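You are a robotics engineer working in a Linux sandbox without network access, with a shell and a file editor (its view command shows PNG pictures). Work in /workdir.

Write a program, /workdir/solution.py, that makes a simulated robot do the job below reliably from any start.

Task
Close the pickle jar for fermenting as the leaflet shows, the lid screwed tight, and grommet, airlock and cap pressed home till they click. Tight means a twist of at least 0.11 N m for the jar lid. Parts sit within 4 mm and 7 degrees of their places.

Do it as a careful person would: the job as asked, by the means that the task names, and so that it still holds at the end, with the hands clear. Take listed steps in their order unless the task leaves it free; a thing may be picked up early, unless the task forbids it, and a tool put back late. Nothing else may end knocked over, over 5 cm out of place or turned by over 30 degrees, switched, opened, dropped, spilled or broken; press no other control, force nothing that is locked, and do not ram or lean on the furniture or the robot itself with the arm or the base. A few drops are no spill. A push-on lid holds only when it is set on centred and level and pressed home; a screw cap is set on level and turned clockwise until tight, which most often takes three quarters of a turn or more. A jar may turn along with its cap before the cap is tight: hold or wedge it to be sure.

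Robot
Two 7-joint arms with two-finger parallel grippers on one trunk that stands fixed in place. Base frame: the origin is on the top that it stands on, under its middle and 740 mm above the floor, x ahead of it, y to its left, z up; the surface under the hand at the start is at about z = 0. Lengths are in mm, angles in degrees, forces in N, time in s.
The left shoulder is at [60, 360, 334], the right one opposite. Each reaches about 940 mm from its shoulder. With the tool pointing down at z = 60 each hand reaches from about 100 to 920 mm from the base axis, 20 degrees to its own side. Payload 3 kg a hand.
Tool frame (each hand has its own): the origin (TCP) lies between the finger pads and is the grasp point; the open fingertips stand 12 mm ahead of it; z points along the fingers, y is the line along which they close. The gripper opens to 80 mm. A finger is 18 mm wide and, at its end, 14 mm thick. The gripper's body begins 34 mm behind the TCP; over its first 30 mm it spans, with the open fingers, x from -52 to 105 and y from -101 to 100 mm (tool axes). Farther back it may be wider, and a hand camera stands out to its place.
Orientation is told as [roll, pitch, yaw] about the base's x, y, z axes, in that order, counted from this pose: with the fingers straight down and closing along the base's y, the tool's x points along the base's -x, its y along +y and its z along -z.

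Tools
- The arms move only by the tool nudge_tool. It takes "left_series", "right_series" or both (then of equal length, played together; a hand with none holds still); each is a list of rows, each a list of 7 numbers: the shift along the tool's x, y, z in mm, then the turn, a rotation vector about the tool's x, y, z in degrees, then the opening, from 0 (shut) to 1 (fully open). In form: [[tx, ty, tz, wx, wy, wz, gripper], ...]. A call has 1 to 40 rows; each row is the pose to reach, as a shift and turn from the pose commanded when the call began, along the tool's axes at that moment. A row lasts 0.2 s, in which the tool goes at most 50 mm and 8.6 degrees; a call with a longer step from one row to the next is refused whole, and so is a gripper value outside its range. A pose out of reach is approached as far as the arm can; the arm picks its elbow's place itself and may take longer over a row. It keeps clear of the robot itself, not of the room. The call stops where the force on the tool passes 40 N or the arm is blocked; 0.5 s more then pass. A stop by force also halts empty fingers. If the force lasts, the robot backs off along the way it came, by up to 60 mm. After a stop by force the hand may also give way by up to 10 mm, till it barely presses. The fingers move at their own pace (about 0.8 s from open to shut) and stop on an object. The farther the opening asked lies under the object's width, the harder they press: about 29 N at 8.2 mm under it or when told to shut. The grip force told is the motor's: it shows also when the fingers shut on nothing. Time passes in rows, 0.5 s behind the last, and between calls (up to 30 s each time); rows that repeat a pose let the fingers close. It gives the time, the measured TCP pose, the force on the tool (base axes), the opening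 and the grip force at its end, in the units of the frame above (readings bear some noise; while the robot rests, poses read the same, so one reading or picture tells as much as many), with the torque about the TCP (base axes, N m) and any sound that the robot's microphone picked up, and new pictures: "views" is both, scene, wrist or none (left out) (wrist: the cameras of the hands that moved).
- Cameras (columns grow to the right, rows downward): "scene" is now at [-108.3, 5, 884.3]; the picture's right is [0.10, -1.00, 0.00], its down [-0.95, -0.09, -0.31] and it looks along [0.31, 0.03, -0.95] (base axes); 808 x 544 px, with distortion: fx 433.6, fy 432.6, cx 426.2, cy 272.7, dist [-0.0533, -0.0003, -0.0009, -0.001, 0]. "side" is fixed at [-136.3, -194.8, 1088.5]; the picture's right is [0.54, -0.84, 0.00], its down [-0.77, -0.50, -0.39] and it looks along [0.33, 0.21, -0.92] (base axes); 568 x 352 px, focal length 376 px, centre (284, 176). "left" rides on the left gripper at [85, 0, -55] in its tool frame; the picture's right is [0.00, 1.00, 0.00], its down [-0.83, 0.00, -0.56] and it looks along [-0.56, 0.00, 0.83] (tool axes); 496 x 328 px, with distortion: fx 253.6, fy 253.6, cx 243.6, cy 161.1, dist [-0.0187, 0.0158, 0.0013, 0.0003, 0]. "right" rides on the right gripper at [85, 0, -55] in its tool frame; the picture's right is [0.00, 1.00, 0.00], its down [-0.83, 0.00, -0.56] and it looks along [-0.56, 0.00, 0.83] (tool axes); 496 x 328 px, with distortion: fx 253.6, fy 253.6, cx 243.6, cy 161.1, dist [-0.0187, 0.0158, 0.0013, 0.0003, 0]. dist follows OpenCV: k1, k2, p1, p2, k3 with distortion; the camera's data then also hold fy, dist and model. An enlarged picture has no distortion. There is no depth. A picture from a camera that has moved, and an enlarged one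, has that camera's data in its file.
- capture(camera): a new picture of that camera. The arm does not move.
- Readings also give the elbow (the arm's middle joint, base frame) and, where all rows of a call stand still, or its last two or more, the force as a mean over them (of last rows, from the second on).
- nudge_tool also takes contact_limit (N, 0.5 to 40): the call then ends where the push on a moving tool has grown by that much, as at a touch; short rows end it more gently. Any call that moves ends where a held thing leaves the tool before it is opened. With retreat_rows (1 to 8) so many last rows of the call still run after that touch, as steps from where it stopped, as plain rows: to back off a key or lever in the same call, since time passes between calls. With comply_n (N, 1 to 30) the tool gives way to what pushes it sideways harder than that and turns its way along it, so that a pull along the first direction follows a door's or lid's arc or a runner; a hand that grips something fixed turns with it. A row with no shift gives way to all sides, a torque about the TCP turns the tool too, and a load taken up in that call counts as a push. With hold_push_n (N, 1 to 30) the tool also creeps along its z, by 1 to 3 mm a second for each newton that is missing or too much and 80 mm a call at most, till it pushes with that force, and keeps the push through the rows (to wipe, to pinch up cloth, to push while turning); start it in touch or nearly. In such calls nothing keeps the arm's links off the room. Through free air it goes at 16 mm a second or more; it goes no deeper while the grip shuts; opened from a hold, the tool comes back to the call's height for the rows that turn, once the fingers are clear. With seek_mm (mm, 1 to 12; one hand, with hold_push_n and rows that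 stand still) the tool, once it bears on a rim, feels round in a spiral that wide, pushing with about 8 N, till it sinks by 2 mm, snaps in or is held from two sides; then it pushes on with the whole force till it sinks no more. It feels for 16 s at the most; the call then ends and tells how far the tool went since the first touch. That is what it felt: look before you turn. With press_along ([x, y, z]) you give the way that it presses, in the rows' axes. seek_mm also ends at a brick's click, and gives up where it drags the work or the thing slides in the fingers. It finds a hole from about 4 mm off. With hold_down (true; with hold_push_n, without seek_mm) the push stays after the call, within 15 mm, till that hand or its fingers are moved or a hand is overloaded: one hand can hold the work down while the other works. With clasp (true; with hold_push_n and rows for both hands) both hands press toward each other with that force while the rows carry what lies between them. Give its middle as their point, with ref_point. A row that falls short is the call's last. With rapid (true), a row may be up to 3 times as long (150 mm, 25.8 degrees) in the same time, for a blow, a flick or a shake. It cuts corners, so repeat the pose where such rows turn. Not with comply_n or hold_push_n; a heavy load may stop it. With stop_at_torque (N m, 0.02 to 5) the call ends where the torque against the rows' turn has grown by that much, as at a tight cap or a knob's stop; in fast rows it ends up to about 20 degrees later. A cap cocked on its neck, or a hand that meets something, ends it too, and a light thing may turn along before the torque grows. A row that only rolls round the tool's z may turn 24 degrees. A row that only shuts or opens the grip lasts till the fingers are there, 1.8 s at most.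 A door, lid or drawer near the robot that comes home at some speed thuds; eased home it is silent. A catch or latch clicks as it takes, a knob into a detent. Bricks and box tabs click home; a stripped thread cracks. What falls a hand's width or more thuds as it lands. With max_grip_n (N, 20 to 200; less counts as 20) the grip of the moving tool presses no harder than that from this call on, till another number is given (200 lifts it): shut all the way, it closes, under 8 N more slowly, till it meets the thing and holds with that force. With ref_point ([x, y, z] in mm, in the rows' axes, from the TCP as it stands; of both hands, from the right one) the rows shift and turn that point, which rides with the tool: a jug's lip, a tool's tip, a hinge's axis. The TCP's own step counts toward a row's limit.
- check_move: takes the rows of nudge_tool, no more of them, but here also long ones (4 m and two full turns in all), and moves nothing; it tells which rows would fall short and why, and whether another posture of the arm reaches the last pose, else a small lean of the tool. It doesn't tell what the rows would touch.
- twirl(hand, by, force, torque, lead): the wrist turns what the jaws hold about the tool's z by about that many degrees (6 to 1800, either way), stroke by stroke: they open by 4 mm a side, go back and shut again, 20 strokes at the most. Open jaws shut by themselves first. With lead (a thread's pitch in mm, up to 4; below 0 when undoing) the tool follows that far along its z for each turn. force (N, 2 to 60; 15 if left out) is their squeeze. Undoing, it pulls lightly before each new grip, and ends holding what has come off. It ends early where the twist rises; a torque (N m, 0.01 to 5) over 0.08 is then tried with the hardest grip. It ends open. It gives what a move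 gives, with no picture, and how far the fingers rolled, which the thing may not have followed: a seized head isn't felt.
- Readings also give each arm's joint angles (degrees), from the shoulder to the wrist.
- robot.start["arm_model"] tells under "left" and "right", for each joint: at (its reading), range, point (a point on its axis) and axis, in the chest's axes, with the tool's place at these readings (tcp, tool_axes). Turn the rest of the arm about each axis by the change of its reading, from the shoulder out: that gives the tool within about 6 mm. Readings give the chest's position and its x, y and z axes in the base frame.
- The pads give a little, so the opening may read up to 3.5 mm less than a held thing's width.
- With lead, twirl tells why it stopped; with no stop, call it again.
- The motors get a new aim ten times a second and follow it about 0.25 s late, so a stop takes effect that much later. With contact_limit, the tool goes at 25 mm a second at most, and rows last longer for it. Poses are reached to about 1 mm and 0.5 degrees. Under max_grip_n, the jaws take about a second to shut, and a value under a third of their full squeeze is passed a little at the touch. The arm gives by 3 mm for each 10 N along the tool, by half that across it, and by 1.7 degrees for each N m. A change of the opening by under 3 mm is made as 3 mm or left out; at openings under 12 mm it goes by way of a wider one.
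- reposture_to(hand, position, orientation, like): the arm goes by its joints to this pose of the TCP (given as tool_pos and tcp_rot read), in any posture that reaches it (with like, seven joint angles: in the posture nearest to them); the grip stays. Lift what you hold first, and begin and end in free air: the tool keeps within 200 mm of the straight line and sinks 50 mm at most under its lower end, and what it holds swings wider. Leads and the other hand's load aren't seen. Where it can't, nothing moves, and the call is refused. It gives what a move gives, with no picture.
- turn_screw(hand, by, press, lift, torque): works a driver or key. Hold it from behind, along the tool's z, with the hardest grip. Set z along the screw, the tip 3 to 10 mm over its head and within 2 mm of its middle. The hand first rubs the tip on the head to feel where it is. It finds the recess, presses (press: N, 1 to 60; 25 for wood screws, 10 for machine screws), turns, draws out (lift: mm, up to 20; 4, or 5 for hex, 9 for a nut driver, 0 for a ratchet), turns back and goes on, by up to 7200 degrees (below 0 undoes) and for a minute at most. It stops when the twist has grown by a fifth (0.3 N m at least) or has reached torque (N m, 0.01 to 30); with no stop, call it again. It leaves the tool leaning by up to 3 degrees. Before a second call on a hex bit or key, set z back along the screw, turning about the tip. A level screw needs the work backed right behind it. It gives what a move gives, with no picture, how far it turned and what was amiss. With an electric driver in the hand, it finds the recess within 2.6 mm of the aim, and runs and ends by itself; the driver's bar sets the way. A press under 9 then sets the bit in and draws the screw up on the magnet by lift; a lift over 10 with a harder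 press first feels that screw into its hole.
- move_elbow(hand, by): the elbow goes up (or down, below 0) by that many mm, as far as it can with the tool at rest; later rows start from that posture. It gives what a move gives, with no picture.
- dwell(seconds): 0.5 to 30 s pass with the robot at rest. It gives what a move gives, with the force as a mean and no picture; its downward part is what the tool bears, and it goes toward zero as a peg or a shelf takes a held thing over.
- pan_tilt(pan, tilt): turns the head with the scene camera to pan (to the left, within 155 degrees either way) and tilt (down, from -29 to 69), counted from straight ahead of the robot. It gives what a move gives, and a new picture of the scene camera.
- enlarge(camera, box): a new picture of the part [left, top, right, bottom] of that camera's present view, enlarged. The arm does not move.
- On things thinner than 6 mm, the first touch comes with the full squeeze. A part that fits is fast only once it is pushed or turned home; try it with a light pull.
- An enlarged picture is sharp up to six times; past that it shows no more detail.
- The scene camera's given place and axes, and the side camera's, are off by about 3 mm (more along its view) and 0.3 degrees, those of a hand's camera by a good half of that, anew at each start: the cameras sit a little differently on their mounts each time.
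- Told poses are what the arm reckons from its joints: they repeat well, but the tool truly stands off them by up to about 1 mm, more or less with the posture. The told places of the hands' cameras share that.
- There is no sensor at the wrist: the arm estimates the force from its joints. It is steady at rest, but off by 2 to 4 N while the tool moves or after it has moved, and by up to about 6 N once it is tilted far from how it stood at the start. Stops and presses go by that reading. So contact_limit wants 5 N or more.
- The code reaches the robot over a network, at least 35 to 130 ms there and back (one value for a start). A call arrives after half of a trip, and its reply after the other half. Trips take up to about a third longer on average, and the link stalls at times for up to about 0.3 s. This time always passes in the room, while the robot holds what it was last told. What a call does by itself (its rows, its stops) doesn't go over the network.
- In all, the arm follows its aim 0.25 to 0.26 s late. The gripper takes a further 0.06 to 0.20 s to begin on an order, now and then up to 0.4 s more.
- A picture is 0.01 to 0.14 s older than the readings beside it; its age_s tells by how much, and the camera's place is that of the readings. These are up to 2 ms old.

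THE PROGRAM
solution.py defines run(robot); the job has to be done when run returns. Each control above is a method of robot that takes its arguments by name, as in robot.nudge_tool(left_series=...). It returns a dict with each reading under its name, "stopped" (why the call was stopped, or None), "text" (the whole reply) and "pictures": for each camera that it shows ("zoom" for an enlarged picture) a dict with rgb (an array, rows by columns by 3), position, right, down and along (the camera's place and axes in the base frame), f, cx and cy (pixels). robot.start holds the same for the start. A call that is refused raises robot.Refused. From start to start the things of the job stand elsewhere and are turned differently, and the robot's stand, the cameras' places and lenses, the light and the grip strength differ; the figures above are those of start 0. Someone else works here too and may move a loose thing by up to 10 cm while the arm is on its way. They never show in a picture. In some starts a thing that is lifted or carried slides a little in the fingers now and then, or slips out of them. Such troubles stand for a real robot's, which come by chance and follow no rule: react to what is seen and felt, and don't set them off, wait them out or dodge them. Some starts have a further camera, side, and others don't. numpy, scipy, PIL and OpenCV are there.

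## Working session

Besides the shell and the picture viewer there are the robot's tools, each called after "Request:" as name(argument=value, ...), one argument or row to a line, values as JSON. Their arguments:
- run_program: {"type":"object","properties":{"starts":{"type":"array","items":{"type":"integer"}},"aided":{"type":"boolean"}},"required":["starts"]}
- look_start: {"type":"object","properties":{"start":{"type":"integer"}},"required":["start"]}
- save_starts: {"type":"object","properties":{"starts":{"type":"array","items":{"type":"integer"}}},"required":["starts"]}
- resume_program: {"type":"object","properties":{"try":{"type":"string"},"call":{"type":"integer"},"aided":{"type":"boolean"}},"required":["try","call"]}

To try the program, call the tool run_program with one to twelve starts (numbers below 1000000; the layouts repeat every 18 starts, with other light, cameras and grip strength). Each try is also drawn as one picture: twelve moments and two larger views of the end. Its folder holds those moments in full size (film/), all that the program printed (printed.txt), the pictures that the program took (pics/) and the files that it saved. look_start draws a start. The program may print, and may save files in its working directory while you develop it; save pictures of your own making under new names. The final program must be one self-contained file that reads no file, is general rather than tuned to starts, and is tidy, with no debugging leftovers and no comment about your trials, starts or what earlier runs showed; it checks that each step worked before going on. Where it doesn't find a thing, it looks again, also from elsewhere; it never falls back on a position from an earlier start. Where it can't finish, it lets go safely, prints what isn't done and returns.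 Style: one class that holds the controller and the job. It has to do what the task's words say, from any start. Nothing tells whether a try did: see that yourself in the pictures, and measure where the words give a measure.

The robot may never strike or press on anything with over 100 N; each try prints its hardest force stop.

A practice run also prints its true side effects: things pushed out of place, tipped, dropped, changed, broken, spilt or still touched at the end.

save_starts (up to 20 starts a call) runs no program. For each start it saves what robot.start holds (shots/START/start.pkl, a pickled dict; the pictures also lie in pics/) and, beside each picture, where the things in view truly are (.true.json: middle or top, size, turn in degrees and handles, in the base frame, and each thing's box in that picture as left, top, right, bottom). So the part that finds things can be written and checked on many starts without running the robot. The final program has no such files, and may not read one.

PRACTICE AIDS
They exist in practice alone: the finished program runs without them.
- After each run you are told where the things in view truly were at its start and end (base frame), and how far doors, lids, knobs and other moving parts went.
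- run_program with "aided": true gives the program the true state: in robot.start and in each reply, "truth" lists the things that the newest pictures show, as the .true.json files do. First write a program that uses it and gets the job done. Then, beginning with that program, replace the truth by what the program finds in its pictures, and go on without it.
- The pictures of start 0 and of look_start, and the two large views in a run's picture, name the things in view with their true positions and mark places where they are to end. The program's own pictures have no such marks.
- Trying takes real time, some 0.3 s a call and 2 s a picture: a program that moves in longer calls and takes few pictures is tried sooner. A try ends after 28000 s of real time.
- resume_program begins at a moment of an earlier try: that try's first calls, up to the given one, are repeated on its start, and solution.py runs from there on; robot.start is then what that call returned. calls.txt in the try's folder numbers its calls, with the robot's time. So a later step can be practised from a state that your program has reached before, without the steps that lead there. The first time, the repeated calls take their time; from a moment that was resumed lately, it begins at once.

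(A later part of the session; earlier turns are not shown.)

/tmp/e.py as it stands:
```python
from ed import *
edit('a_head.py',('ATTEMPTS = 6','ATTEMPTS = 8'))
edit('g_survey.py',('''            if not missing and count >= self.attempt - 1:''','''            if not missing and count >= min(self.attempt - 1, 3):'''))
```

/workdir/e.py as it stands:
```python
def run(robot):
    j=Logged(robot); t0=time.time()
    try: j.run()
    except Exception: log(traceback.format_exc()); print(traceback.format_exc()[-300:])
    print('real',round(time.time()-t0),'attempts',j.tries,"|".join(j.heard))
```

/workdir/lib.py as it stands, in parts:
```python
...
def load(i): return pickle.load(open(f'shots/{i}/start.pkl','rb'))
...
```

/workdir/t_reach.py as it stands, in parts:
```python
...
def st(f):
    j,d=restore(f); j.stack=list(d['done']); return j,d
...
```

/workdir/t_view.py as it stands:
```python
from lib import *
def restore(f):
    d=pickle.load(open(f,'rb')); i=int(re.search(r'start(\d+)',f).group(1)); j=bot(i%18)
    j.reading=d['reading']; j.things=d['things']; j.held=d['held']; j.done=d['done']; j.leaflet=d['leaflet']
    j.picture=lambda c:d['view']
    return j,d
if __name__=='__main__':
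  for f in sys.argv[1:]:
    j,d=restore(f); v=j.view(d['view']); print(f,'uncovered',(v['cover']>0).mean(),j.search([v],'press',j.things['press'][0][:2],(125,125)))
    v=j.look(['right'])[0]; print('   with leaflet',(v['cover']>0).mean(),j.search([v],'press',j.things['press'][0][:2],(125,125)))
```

```bash
cd /workdir && cat devlog.py lib.py mk.sh; cut -c1-220 runs/048_start95/log.txt | head -60
```

```text
import pickle, time, traceback, sys
LOG=open('log.txt','w',buffering=1)
def log(*a): print(*a,file=LOG)
def r1(v): return np.round(np.asarray(v,float),1).tolist()
class Logged(PickleJarRobot):
    T={}; heard=[]; n=0; npic=0
    def call(self, control, **a):
        try: r=PickleJarRobot.call(self,control,**a)
        except self.robot.Refused as e:
            log('   REFUSED',control,str(e)[:150]); raise
        self.n+=1
        if 'truth' in r: self.T=dict(self.T,**{t['name'].split()[-1]:t for t in r['truth']})
        h=a.get('hand') or ('left' if 'left_series' in a else 'right')
        ex=[x[x.find("):")+1:][:110] for x in r['text'].split('\n') if not x.startswith(('left_','right_','time','chest','head','stops so','every row','truth')) and 'joints allow' not in x]
        self.heard+=[x[7:] for x in ex if x.startswith('heard')]+[x[7:] for x in r['text'].split('\n') if x.startswith('heard')][:0]
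        ex=[x for x in ex if 'hardest press' not in x]
        if control in('enlarge','capture'): return r
        if control=='check_move':
            if ex: log('   check',ex)
            return r
        o={k:v for k,v in a.items() if k not in('left_series','right_series','hand','position','orientation','like')}
        log('%6.1f %s %s'%(r['time'],control[:5],h[0]),r[h+'_tool_pos'],r[h+'_tcp_rot'],'F',r[h+'_force'],'Mz',r[h+'_moment'][2],'w',r[h+'_width'],r[h+'_grip_force'],np.round(r[h+'_joint angles']).astype(int).tolist() if r.get('stopped') and 'asked' not in r['stopped'] else '',o or '',ex or '')
        return r
    def err(self,name,place,axis):
        t=self.T.get(name)
        if not t: return ''
        return 'err %s tilt %s'%(r1(place+axis*t['size'][2]/2*(1 if t['tilt']<20 else 1)-t['centre']),t['tilt'])
    def fit(self,picture,name,place,axis,freedoms,spans,others=(),trust=0.):
        out=PickleJarRobot.fit(self,picture,name,place,axis,freedoms,spans,others,trust)
        self.npic+=1
        pickle.dump(dict(picture=picture,name=name,place=place,axis=axis,freedoms=freedoms,spans=spans,others=others,out=out,truth=self.T),open('fit%03d_%s.pkl'%(self.npic,name),'wb'))
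        log('   FIT%03d %s %s moved %s lean %.1f q %.2f'%(self.npic,name,r1(out[0]),r1(out[0]-place),np.degrees(np.arccos(min(1,out[1][2]))),out[2]),self.err(name,*out[:2]))
        return out
    def look(self,cameras):
        V=PickleJarRobot.look(self,cameras)
        for v in V:
            self.npic+=1
            pickle.dump(dict(view={k:x for k,x in v.items() if k not in('colour','cover')},reading={k:x for k,x in self.reading.items() if k not in('pictures','truth')},things=dict(self.things),held=self.held,done=list(self.done),leaflet=self.leaflet,truth=self.T),open('view%03d.pkl'%self.npic,'wb'))
        return V
    def look_round(self,name,spot):
        V=PickleJarRobot.look_round(self,name,spot); self.npic+=1
        pickle.dump(dict(views=[{k:x for k,x in v.items() if k not in('colour',)} for v in V],name=name,spot=spot,things=dict(self.things),leaflet=self.leaflet,truth=self.T),open('round%03d_%s.pkl'%(self.npic,name),'wb'))
        return V
    def fit_silhouette(self,views,name,centre):
        out=PickleJarRobot.fit_silhouette(self,views,name,centre); log('   SIL%03d'%self.npic,name,len(views),'views',r1(centre),r1(out[0]),'tilt %.0f q %.2f'%(self.angle(out[1],UP),out[2])); return out
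    def end_light(self,views,name,c,o):
        x=PickleJarRobot.end_light(self,views,name,c,o); log('   END',r1(o),'%.2f'%x); return x
    def locate(self,name,near):
        ok=PickleJarRobot.locate(self,name,near); t=self.T.get(name,{})
        log('   LOCATE',name,ok,r1(near),*(('tilt %.0f'%self.angle(self.things[name][1],UP),self.err(name,*self.things[name])) if ok else (t.get('centre'),t.get('tilt')))); return ok
    def bring_foot(self,foot,within,lean=0.):
        if lean or self.angle(self.held[3],-UP)>8: log('   SLANT %.0f lean %d'%(self.angle(self.held[3],-UP),lean))
        return PickleJarRobot.bring_foot(self,foot,within,lean)
    def search(self,views,name,*a,**k):
        out=PickleJarRobot.search(self,views,name,*a,**k)
        was=self.things.get(name)
        if len(views)>1 or (out[1]>0.3 and was is not None and np.linalg.norm((out[0]-was[0])[:2])>15): log('   search',name,len(views),r1(out[0]),'%.2f'%out[1],self.err(name,out[0],UP))
        return out
    def way_clear(self,*a):
        ok=PickleJarRobot.way_clear(self,*a)
        if not ok: log('   WAY not clear')
        return ok
    def approach(self,plans):
        p=PickleJarRobot.approach(self,plans)
        if plans: log('   plan',p and (p['hand'],'park',p['park'],'room',round(p['room']),r1(p['joints'])))
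        return p
def traced(n):
    f=getattr(Logged,n)
    def g(self,*a,**k):
        log('==',n,*[x for x in a if isinstance(x,str)])
        try: return f(self,*a,**k)
        except Exception as e:
            log('!!',n,repr(e)[:200]); raise
    setattr(Logged,n,g)
for n in "survey pick_up set_down insert mount screw_lid recover tamp tug secure inspect retire".split():
    if hasattr(Logged,n): traced(n)
_rec=Logged.recover; Logged.tries=[]
def _r(self,name): self.tries.append(name); return _rec(self,name)
Logged.recover=_r
import pickle,json,glob,time,sys,re
def build(parts='b_init c_kin d_move e_vision f_shapes g_survey g2_fallen h_job'.split(),extra=''):
    import os
    return open('src/a_head.py').read()+extra+''.join(open(f'src/{p}.py').read() for p in parts if os.path.exists(f'src/{p}.py'))
exec(build())
class Stub:
    def __init__(s,st): s.start=st
def load(i): return pickle.load(open(f'shots/{i}/start.pkl','rb'))
def truth(i):
    T={}
    for k in range(i%18,54,18):
      for f in glob.glob(f'shots/{k}/pics/*.true.json'):
        for t in json.load(open(f))['things']: T[t['name'].split()[-1]]=t
    return T
def bot(i): return PickleJarRobot(Stub(load(i)))
python3 - "$1" <<'G'
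import lib,sys
open('solution.py','w').write(lib.build()+open('devlog.py').read()+open(sys.argv[1] or 'e.py').read())
G
== survey
   4.5 nudge r [395.8, -453.9, 400.7] [0.0, -0.1, 0.0] F [-0.8, -0.3, -0.3] Mz 0.02 w 79.9 0.1   
   7.8 repos l [383.7, 477.8, 763.1] [-0.1, 0.2, 20.1] F [-0.4, 0.7, 0.5] Mz -0.07 w 79.9 0.0   
  12.6 repos r [270.9, -228.9, 467.8] [0.1, 33.8, 0.1] F [-0.4, 0.5, -1.1] Mz -0.03 w 79.9 0.0   
   plan ('right', 'park', 20.0, 'room', 74, [-104.8, 48.5, 142.6, 131.5, -0.3, 112.3, 53.6])
  19.6 repos r [270.5, 230.9, 467.5] [0.1, 33.9, 0.1] F [-1.3, 1.2, -1.4] Mz 0.18 w 79.9 0.0   
   plan ('right', 'park', 20.0, 'room', 28, [18.9, 38.5, 66.1, 68.7, -1.2, 99.3, 81.1])
   search jar 4 [108.0, -164.0, 0.0] 0.35 err [-6.0, 5.0, 0.0] tilt 0
   search jar 4 [108.0, -164.0, 0.0] 0.59 err [-6.0, 5.0, 0.0] tilt 0
   search lid 4 [288.0, -316.0, 0.0] 0.59 err [2.0, -1.0, 0.0] tilt 0
   search weight 4 [236.0, -16.0, 0.0] 0.64 err [1.0, 0.0, -0.5] tilt 0
   search press 4 [-44.0, -180.0, 0.0] 0.66 err [1.0, -1.0, 0.0] tilt 0
   search cap 4 [215.0, 127.5, 0.0] 0.62 err [2.0, 0.5, -0.5] tilt 0
   search bell 4 [177.5, -427.5, 0.0] 0.53 err [1.5, -2.5, -0.5] tilt 0
   search grommet 4 [122.5, 105.0, 19.0] 0.48 err [1.5, 1.0, -0.5] tilt 0
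   search airlock 4 [95.0, 157.5, 8.0] 0.52 err [4.0, -0.5, 0.0] tilt 0
== mount press
== pick_up press
!! pick_up RuntimeError('no hand can reach the press')
!! mount RuntimeError('no hand can reach the press')
== recover press
== survey
  45.5 repos r [268.6, -218.1, 467.7] [0.1, 34.1, 15.2] F [-0.5, 1.0, -1.4] Mz 0.0 w 79.9 0.0   
   plan ('right', 'park', 20.0, 'room', 76, [69.2, -39.7, -30.4, 128.8, -0.3, 115.7, 34.8])
  51.1 repos r [383.5, -478.0, 763.4] [0.2, 0.3, -19.9] F [-0.1, 1.2, -1.6] Mz -0.06 w 79.9 0.0   
  55.9 repos l [269.2, 241.7, 467.4] [0.2, 34.1, 15.1] F [-0.9, -2.4, -0.1] Mz -0.02 w 79.9 0.2   
   plan ('left', 'park', 20.0, 'room', 66, [-106.1, 56.6, 141.1, 135.2, -0.2, 108.2, 68.8])
   search jar 4 [108.0, -164.0, 0.0] 0.58 err [-6.0, 5.0, 0.0] tilt 0
   search lid 4 [288.0, -316.0, 0.0] 0.58 err [2.0, -1.0, 0.0] tilt 0
   search weight 4 [236.0, -16.0, 0.0] 0.64 err [1.0, 0.0, -0.5] tilt 0
   search press 4 [-44.0, -180.0, 0.0] 0.62 err [1.0, -1.0, 0.0] tilt 0
   search cap 4 [215.0, 127.5, 0.0] 0.62 err [2.0, 0.5, -0.5] tilt 0
   search bell 4 [177.5, -427.5, 0.0] 0.52 err [1.5, -2.5, -0.5] tilt 0
   search grommet 4 [122.5, 105.0, 19.0] 0.52 err [1.5, 1.0, -0.5] tilt 0
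   search airlock 4 [95.0, 157.5, 8.0] 0.51 err [4.0, -0.5, 0.0] tilt 0
== mount press
== pick_up press
!! pick_up RuntimeError('no hand can reach the press')
!! mount RuntimeError('no hand can reach the press')
== recover press
== survey
  78.9 repos l [271.1, -228.7, 467.7] [0.3, 34.2, 0.2] F [0.8, -0.6, 0.5] Mz -0.2 w 79.9 0.0   
   plan ('left', 'park', 20.0, 'room', 29, [18.1, 38.1, 66.5, 69.5, -0.9, 99.1, 80.9])
  85.6 repos l [271.2, 230.6, 467.6] [-0.1, 34.3, -0.2] F [-0.1, -1.9, 1.2] Mz 0.11 w 79.9 0.0   
   plan ('left', 'park', 20.0, 'room', 74, [-105.4, 48.6, 142.7, 131.5, -0.4, 112.5, 53.2])
   search jar 4 [108.0, -164.0, 0.0] 0.60 err [-6.0, 5.0, 0.0] tilt 0
   search lid 4 [288.0, -316.0, 0.0] 0.58 err [2.0, -1.0, 0.0] tilt 0
   search weight 4 [236.0, -16.0, 0.0] 0.64 err [1.0, 0.0, -0.5] tilt 0
   search press 4 [-44.0, -180.0, 0.0] 0.70 err [1.0, -1.0, 0.0] tilt 0
   search cap 4 [215.0, 127.5, 0.0] 0.63 err [2.0, 0.5, -0.5] tilt 0
   search bell 4 [175.0, -425.0, 0.0] 0.44 err [-1.0, 0.0, -0.5] tilt 0
   search grommet 4 [122.5, 105.0, 19.0] 0.53 err [1.5, 1.0, -0.5] tilt 0
   search airlock 4 [95.0, 157.5, 8.0] 0.50 err [4.0, -0.5, 0.0] tilt 0
  93.5 repos l [490.5, 261.2, 467.6] [-0.1, 34.0, 0.0] F [-0.6, -0.7, -0.4] Mz -0.02 w 79.9 0.1   
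   plan ('left', 'park', 20.0, 'room', 55, [-68.7, 10.6, 84.9, 94.8, 0.1, 116.7, 19.2])
   search jar 7 [108.0, -164.0, 0.0] 0.60 err [-6.0, 5.0, 0.0] tilt 0
   search lid 7 [292.0, -312.0, 0.0] 0.56 err [6.0, 3.0, 0.0] tilt 0
   search weight 7 [240.0, -12.0, 0.0] 0.65 err [5.0, 4.0, -0.5] tilt 0
   search press 7 [-40.0, -176.0, 0.0] 0.68 err [5.0, 3.0, 0.0] tilt 0
   search cap 7 [215.0, 127.5, 0.0] 0.62 err [2.0, 0.5, -0.5] tilt 0
```

```bash
cd /workdir && cat t_terms.py t_terms2.py t_reach.py t_mc.py; ls runs/048_start95 | head -30
```

```text
from t_reach import *
def terms(self,hand,joints,other_joints,ignore=()):
        centres, radii, frame = self.bulk(hand, joints), self.balls[:, 3], self.ball_frame
        other = self.bulk(self.other(hand), other_joints)[0]
        moving, far, near = frame >= 3, frame >= 6, frame <= 2
        padded = radii + np.take(KEEP_OUT, frame)
        between = np.minimum(centres[..., 0] - RAILINGS[0], RAILINGS[1] - centres[..., 0])
        margin = np.minimum(joints - self.joint_range[:, 0], self.joint_range[:, 1] - joints).min(axis=1)
        c,r=centres[:,moving],radii[moving]
        feet = np.hypot(c[..., 0] - self.shoulder[0], np.abs(c[..., 1]) + self.shoulder[1])
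        feet = np.hypot(np.maximum(feet - FOOT_KEEP_OUT[0], 0), np.maximum(c[..., 2] - FOOT_KEEP_OUT[1], 0))
        return dict(joint=4*margin-8,other=self.gap(c,r,other,padded),own=self.gap(centres[:, far], radii[far], centres[:, near], padded[near]),
          wrist=self.gap(centres[:, frame == 8], radii[frame == 8], centres[:, frame == 5], radii[frame == 5]) + 15,feet=(feet-r).min(axis=1)*2,mast=self.gap(c,r,self.mast[:,:3],self.mast[:,3]),room=self.room_gap(c,r,ignore),link=self.link_gap(hand,joints),
          rear=(c[...,0]-r).min(axis=1)-REAR_LIMIT+20,rail=(np.maximum(between, centres[..., 2] - RAILING_HEIGHT) - radii)[:, moving].min(axis=1))
if __name__=='__main__':
  j,d=st('runs/042_start77/view013.pkl'); name='press'
  j.things['press']=(np.array([-7.,-108,0]),UP)
  for k,tier in enumerate(GRASP_TIERS):
    opts=j.grasps(name,*j.things[name],*tier)
    places,axes=np.array([o[0] for o in opts]),np.array([o[1] for o in opts])
    sp=j.hand_gap(places,axes,36,j.beside(name)); ok=np.flatnonzero(sp>0)
    for h in HANDS:
        q,ix=j.postures(h,places[ok],axes[ok])
        if not len(q): print(k,h,'no postures'); continue
        T=terms(j,h,q,np.array([-110,*PARKED]),j.beside(name)); m=np.min(list(T.values()),axis=0)
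        for b in np.argsort(-m)[:2]:
            print(k,h,len(q),q[b].round(),Rotation.from_matrix(axes[ok][ix[b]]@TOOL_DOWN).as_euler('xyz',degrees=True).round(),{n:round(v[b]) for n,v in T.items() if v[b]<15})
from t_terms import *
j,d=st('runs/042_start77/view013.pkl'); name='press'
j.things['press']=(np.array([-7.,-108,0]),UP)
for k,tier in enumerate(GRASP_TIERS):
    opts=j.grasps(name,*j.things[name],*tier)
    places,axes=np.array([o[0] for o in opts]),np.array([o[1] for o in opts])
    sp=j.hand_gap(places,axes,36,j.beside(name)); ok=np.flatnonzero(sp>0)
    for h in HANDS:
        q,ix=j.postures(h,places[ok],axes[ok])
        T=terms(j,h,q,np.array([-110,*PARKED]),j.beside(name)); m=np.min(list(T.values()),axis=0)
        for b in np.argsort(-m)[:1]:
            if m[b]<0: continue
            P,A=places[ok][ix[b]],axes[ok][ix[b]]
            for sl in ([0,0,0],[110,0,0],[0,110,0],[0,-110,0],[-80,0,0]):
                hov=P+35*(UP-A[:,2]); top=hov+sl; top[2]=400; qq=q[b][None]; out=[]
                for s in np.r_[np.linspace(P+LIFT*UP,hov,3),np.linspace(hov,top,9)[1:]]:
                    qq,re_=j.follow(h,qq,s[None],A[None],3); t=terms(j,h,qq,np.array([-110,*PARKED]),j.beside(name))
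                    t['load']=j.load_gap(h,qq,(name,*j.things[name]),(s-P)[None],j.beside(name))
                    w=min(t,key=lambda n:t[n][0])
                    if t[w][0]<1: out.append('z%d %s %d'%(s[2],w,t[w][0]))
                print(k,h,sl,out[:1],out[-1:],len(out))
from lib import *
from t_view import restore
def st(f):
    j,d=restore(f); j.stack=list(d['done']); return j,d
def best(j,name,verbose=False):
    handy=j.jar_hands()
    for least in (5,0):
        for k,tier in enumerate(GRASP_TIERS):
            for hands in (handy,[h for h in HANDS if h not in handy]):
                P=[p for p in j.plan(hands,j.grasps(name,*j.things[name],*tier),PARTS[name].opening,j.beside(name),(name,*j.things[name])) if p['room']>least]
                if P: return handy,least,k,P[0]['hand'],round(P[0]['room']),P[0]['park'],len(P)
    return handy,None
if __name__=='__main__':
    j,d=st(sys.argv[1]); print({k:v[0].round() for k,v in j.things.items()},j.leaflet,j.stack); print(best(j,sys.argv[2]))
"""Share of mover destinations from which a part cannot be taken. t_mc.py LAYOUTS N"""
from lib import *
import sys,pickle
def scene(i):
    j=bot(i); T=truth(i)
    for n in SLICES:
        t=T[n]; j.things[n]=(np.r_[t['centre'][:2],FOOT_HEIGHTS.get(n,0)],UP)
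    j.things['block']=((j.things['grommet'][0]+j.things['airlock'][0])/2*[1,1,0],UP)
    l=T.get('leaflet',dict(centre=(478,-294),yaw=92)); j.leaflet=(l['centre'][0],l['centre'][1],l['yaw'])
    return j
def staged(i,name):
    j=scene(i)
    for n in list(PARTS)[:list(PARTS).index(name)]:
        j.things[n]=(j.seat(n),UP); j.stack.append(n)
    return j
def best(j,name):
    out=None
    for k,tier in enumerate(GRASP_TIERS):
        P=j.plan(HANDS,j.grasps(name,*j.things[name],*tier),PARTS[name].opening,j.beside(name),(name,*j.things[name]))
        if P: return k,round(max(p['room'] for p in P))
def cases(i,N):
    rng=np.random.default_rng(i)
    for name in ('press','weight','lid','bell','cap'):
        for k in range(N):
            j=staged(i,name); was=j.things[name][0]
            for _ in range(50):
                a=rng.uniform(0,6.283); p=was+rng.uniform(58,82)*np.array([np.cos(a),np.sin(a),0])
                c=(p+10*UP)[None,None]; r=np.array([j.extent(name)[0]])
                if j.fixed_gap(c,r,(name,))[0]>15: break
            j.things[name]=(p,UP); yield name,j
if __name__=='__main__':
    bad=[]; n=0
    for i in eval(sys.argv[1]):
        for name,j in cases(i,int(sys.argv[2])):
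            b=best(j,name); n+=1
            if not b: bad.append((i,name,j.things[name][0])); print(i,name,j.things[name][0].round(),'jar',j.things['jar'][0].round(),flush=True)
    print(len(bad),'of',n); pickle.dump(bad,open('mc_%d.pkl'%eval(sys.argv[1])[0],'wb'))
calls.txt
film
film.png
log.txt
pics
printed.txt
solution.py
view001.pkl
view002.pkl
view003.pkl
view004.pkl
view005.pkl
view006.pkl
view007.pkl
view008.pkl
view009.pkl
view010.pkl
view011.pkl
view012.pkl
view013.pkl
view014.pkl
view015.pkl
view016.pkl
view017.pkl
view018.pkl
view019.pkl
view020.pkl
view021.pkl
view022.pkl
view023.pkl
```

View /workdir/shots/5/pics/000_side.png

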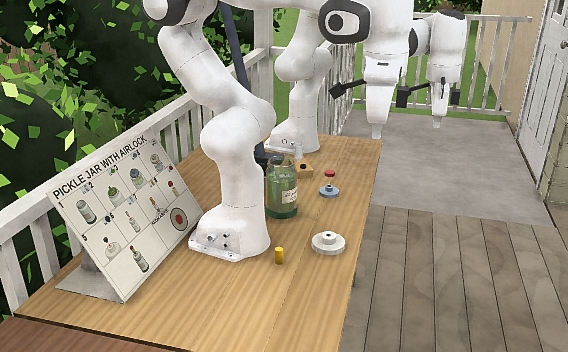

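```bash
cd /workdir && cat t_view.py; cat > t_5.py <<'E'
from t_terms import *
import glob
f=sorted(glob.glob('runs/048_start95/view*.pkl'))[8]
j,d=st(f); print(f,{k:v[0].round() for k,v in j.things.items()},j.leaflet)
print({k:(v['centre'],v.get('yaw'),v['size']) for k,v in d['truth'].items()})
for k in (5,23,41):
    for g in glob.glob(f'shots/{k}/pics/*.true.json'):
        for t in json.load(open(g))['things']:
            if t['name'].split()[-1] in('leaflet','press','jar'): print(k,g[-20:],t['name'],t['centre'],t.get('yaw'))
E
python3 t_5.py; grep -l . runs/*_start{5,23,41,59,77,95}/log.txt 2>/dev/null
```

```text
from lib import *
def restore(f):
    d=pickle.load(open(f,'rb')); i=int(re.search(r'start(\d+)',f).group(1)); j=bot(i%18)
    j.reading=d['reading']; j.things=d['things']; j.held=d['held']; j.done=d['done']; j.leaflet=d['leaflet']
    j.picture=lambda c:d['view']
    return j,d
if __name__=='__main__':
  for f in sys.argv[1:]:
    j,d=restore(f); v=j.view(d['view']); print(f,'uncovered',(v['cover']>0).mean(),j.search([v],'press',j.things['press'][0][:2],(125,125)))
    v=j.look(['right'])[0]; print('   with leaflet',(v['cover']>0).mean(),j.search([v],'press',j.things['press'][0][:2],(125,125)))
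runs/048_start95/view009.pkl {'jar': array([ 108., -164.,    0.]), 'lid': array([ 288., -316.,    0.]), 'weight': array([236., -16.,   0.]), 'press': array([ -44., -180.,    0.]), 'cap': array([215., 128.,   0.]), 'bell': array([ 178., -428.,    0.]), 'grommet': array([122., 105.,  19.]), 'airlock': array([ 95., 158.,   8.]), 'block': array([109., 131.,   0.])} (np.float64(-82.0), np.float64(-324.0), 172)
{'jar': ([114.0, -169.0, 85.0], 63.0, [99.0, 98.0, 170.0]), 'press': ([-45.0, -179.0, 20.0], 100.0, [70.0, 70.0, 40.0]), 'weight': ([235.0, -16.0, 15.0], 90.0, [66.0, 66.0, 29.0]), 'bell': ([176.0, -425.0, 22.0], 96.0, [22.0, 22.0, 43.0]), 'lid': ([286.0, -315.0, 17.0], 96.0, [91.0, 89.0, 34.0]), 'grommet': ([121.0, 104.0, 29.0], 119.0, [23.0, 22.0, 19.0]), 'airlock': ([91.0, 158.0, 49.0], 119.0, [32.0, 32.0, 82.0]), 'cap': ([213.0, 127.0, 7.0], 85.0, [38.0, 38.0, 13.0])}
5 s/000_side.true.json pickle jar [114.0, -169.0, 85.0] 63.0
5 s/000_side.true.json pickle press [-45.0, -179.0, 20.0] 100.0
5 /000_scene.true.json pickle jar [114.0, -169.0, 85.0] 63.0
5 /000_scene.true.json pickle press [-45.0, -179.0, 20.0] 100.0
5 /000_right.true.json pickle jar [114.0, -169.0, 85.0] 63.0
5 /000_right.true.json pickle press [-45.0, -179.0, 20.0] 100.0
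5 s/000_left.true.json pickle jar [114.0, -169.0, 85.0] 63.0
5 s/000_left.true.json pickle press [-45.0, -179.0, 20.0] 100.0
23 s/000_side.true.json pickle jar [114.0, -169.0, 85.0] 63.0
23 s/000_side.true.json pickle press [-45.0, -179.0, 20.0] 100.0
23 /000_scene.true.json pickle jar [114.0, -169.0, 85.0] 63.0
23 /000_scene.true.json pickle press [-45.0, -179.0, 20.0] 100.0
23 /000_right.true.json pickle jar [114.0, -169.0, 85.0] 63.0
23 /000_right.true.json pickle press [-45.0, -179.0, 20.0] 100.0
23 s/000_left.true.json pickle jar [114.0, -169.0, 85.0] 63.0
23 s/000_left.true.json pickle press [-45.0, -179.0, 20.0] 100.0
41 s/000_side.true.json pickle jar [114.0, -169.0, 85.0] 63.0
41 s/000_side.true.json pickle press [-45.0, -179.0, 20.0] 100.0
41 /000_scene.true.json pickle jar [114.0, -169.0, 85.0] 63.0
41 /000_scene.true.json pickle press [-45.0, -179.0, 20.0] 100.0
41 /000_right.true.json pickle jar [114.0, -169.0, 85.0] 63.0
41 /000_right.true.json pickle press [-45.0, -179.0, 20.0] 100.0
41 s/000_left.true.json pickle jar [114.0, -169.0, 85.0] 63.0
41 s/000_left.true.json pickle press [-45.0, -179.0, 20.0] 100.0
runs/018_start5/log.txt
runs/022_start23/log.txt
runs/034_start23/log.txt
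runs/020_start41/log.txt
runs/034_start41/log.txt
runs/021_start59/log.txt
runs/042_start77/log.txt
runs/048_start95/log.txt
```

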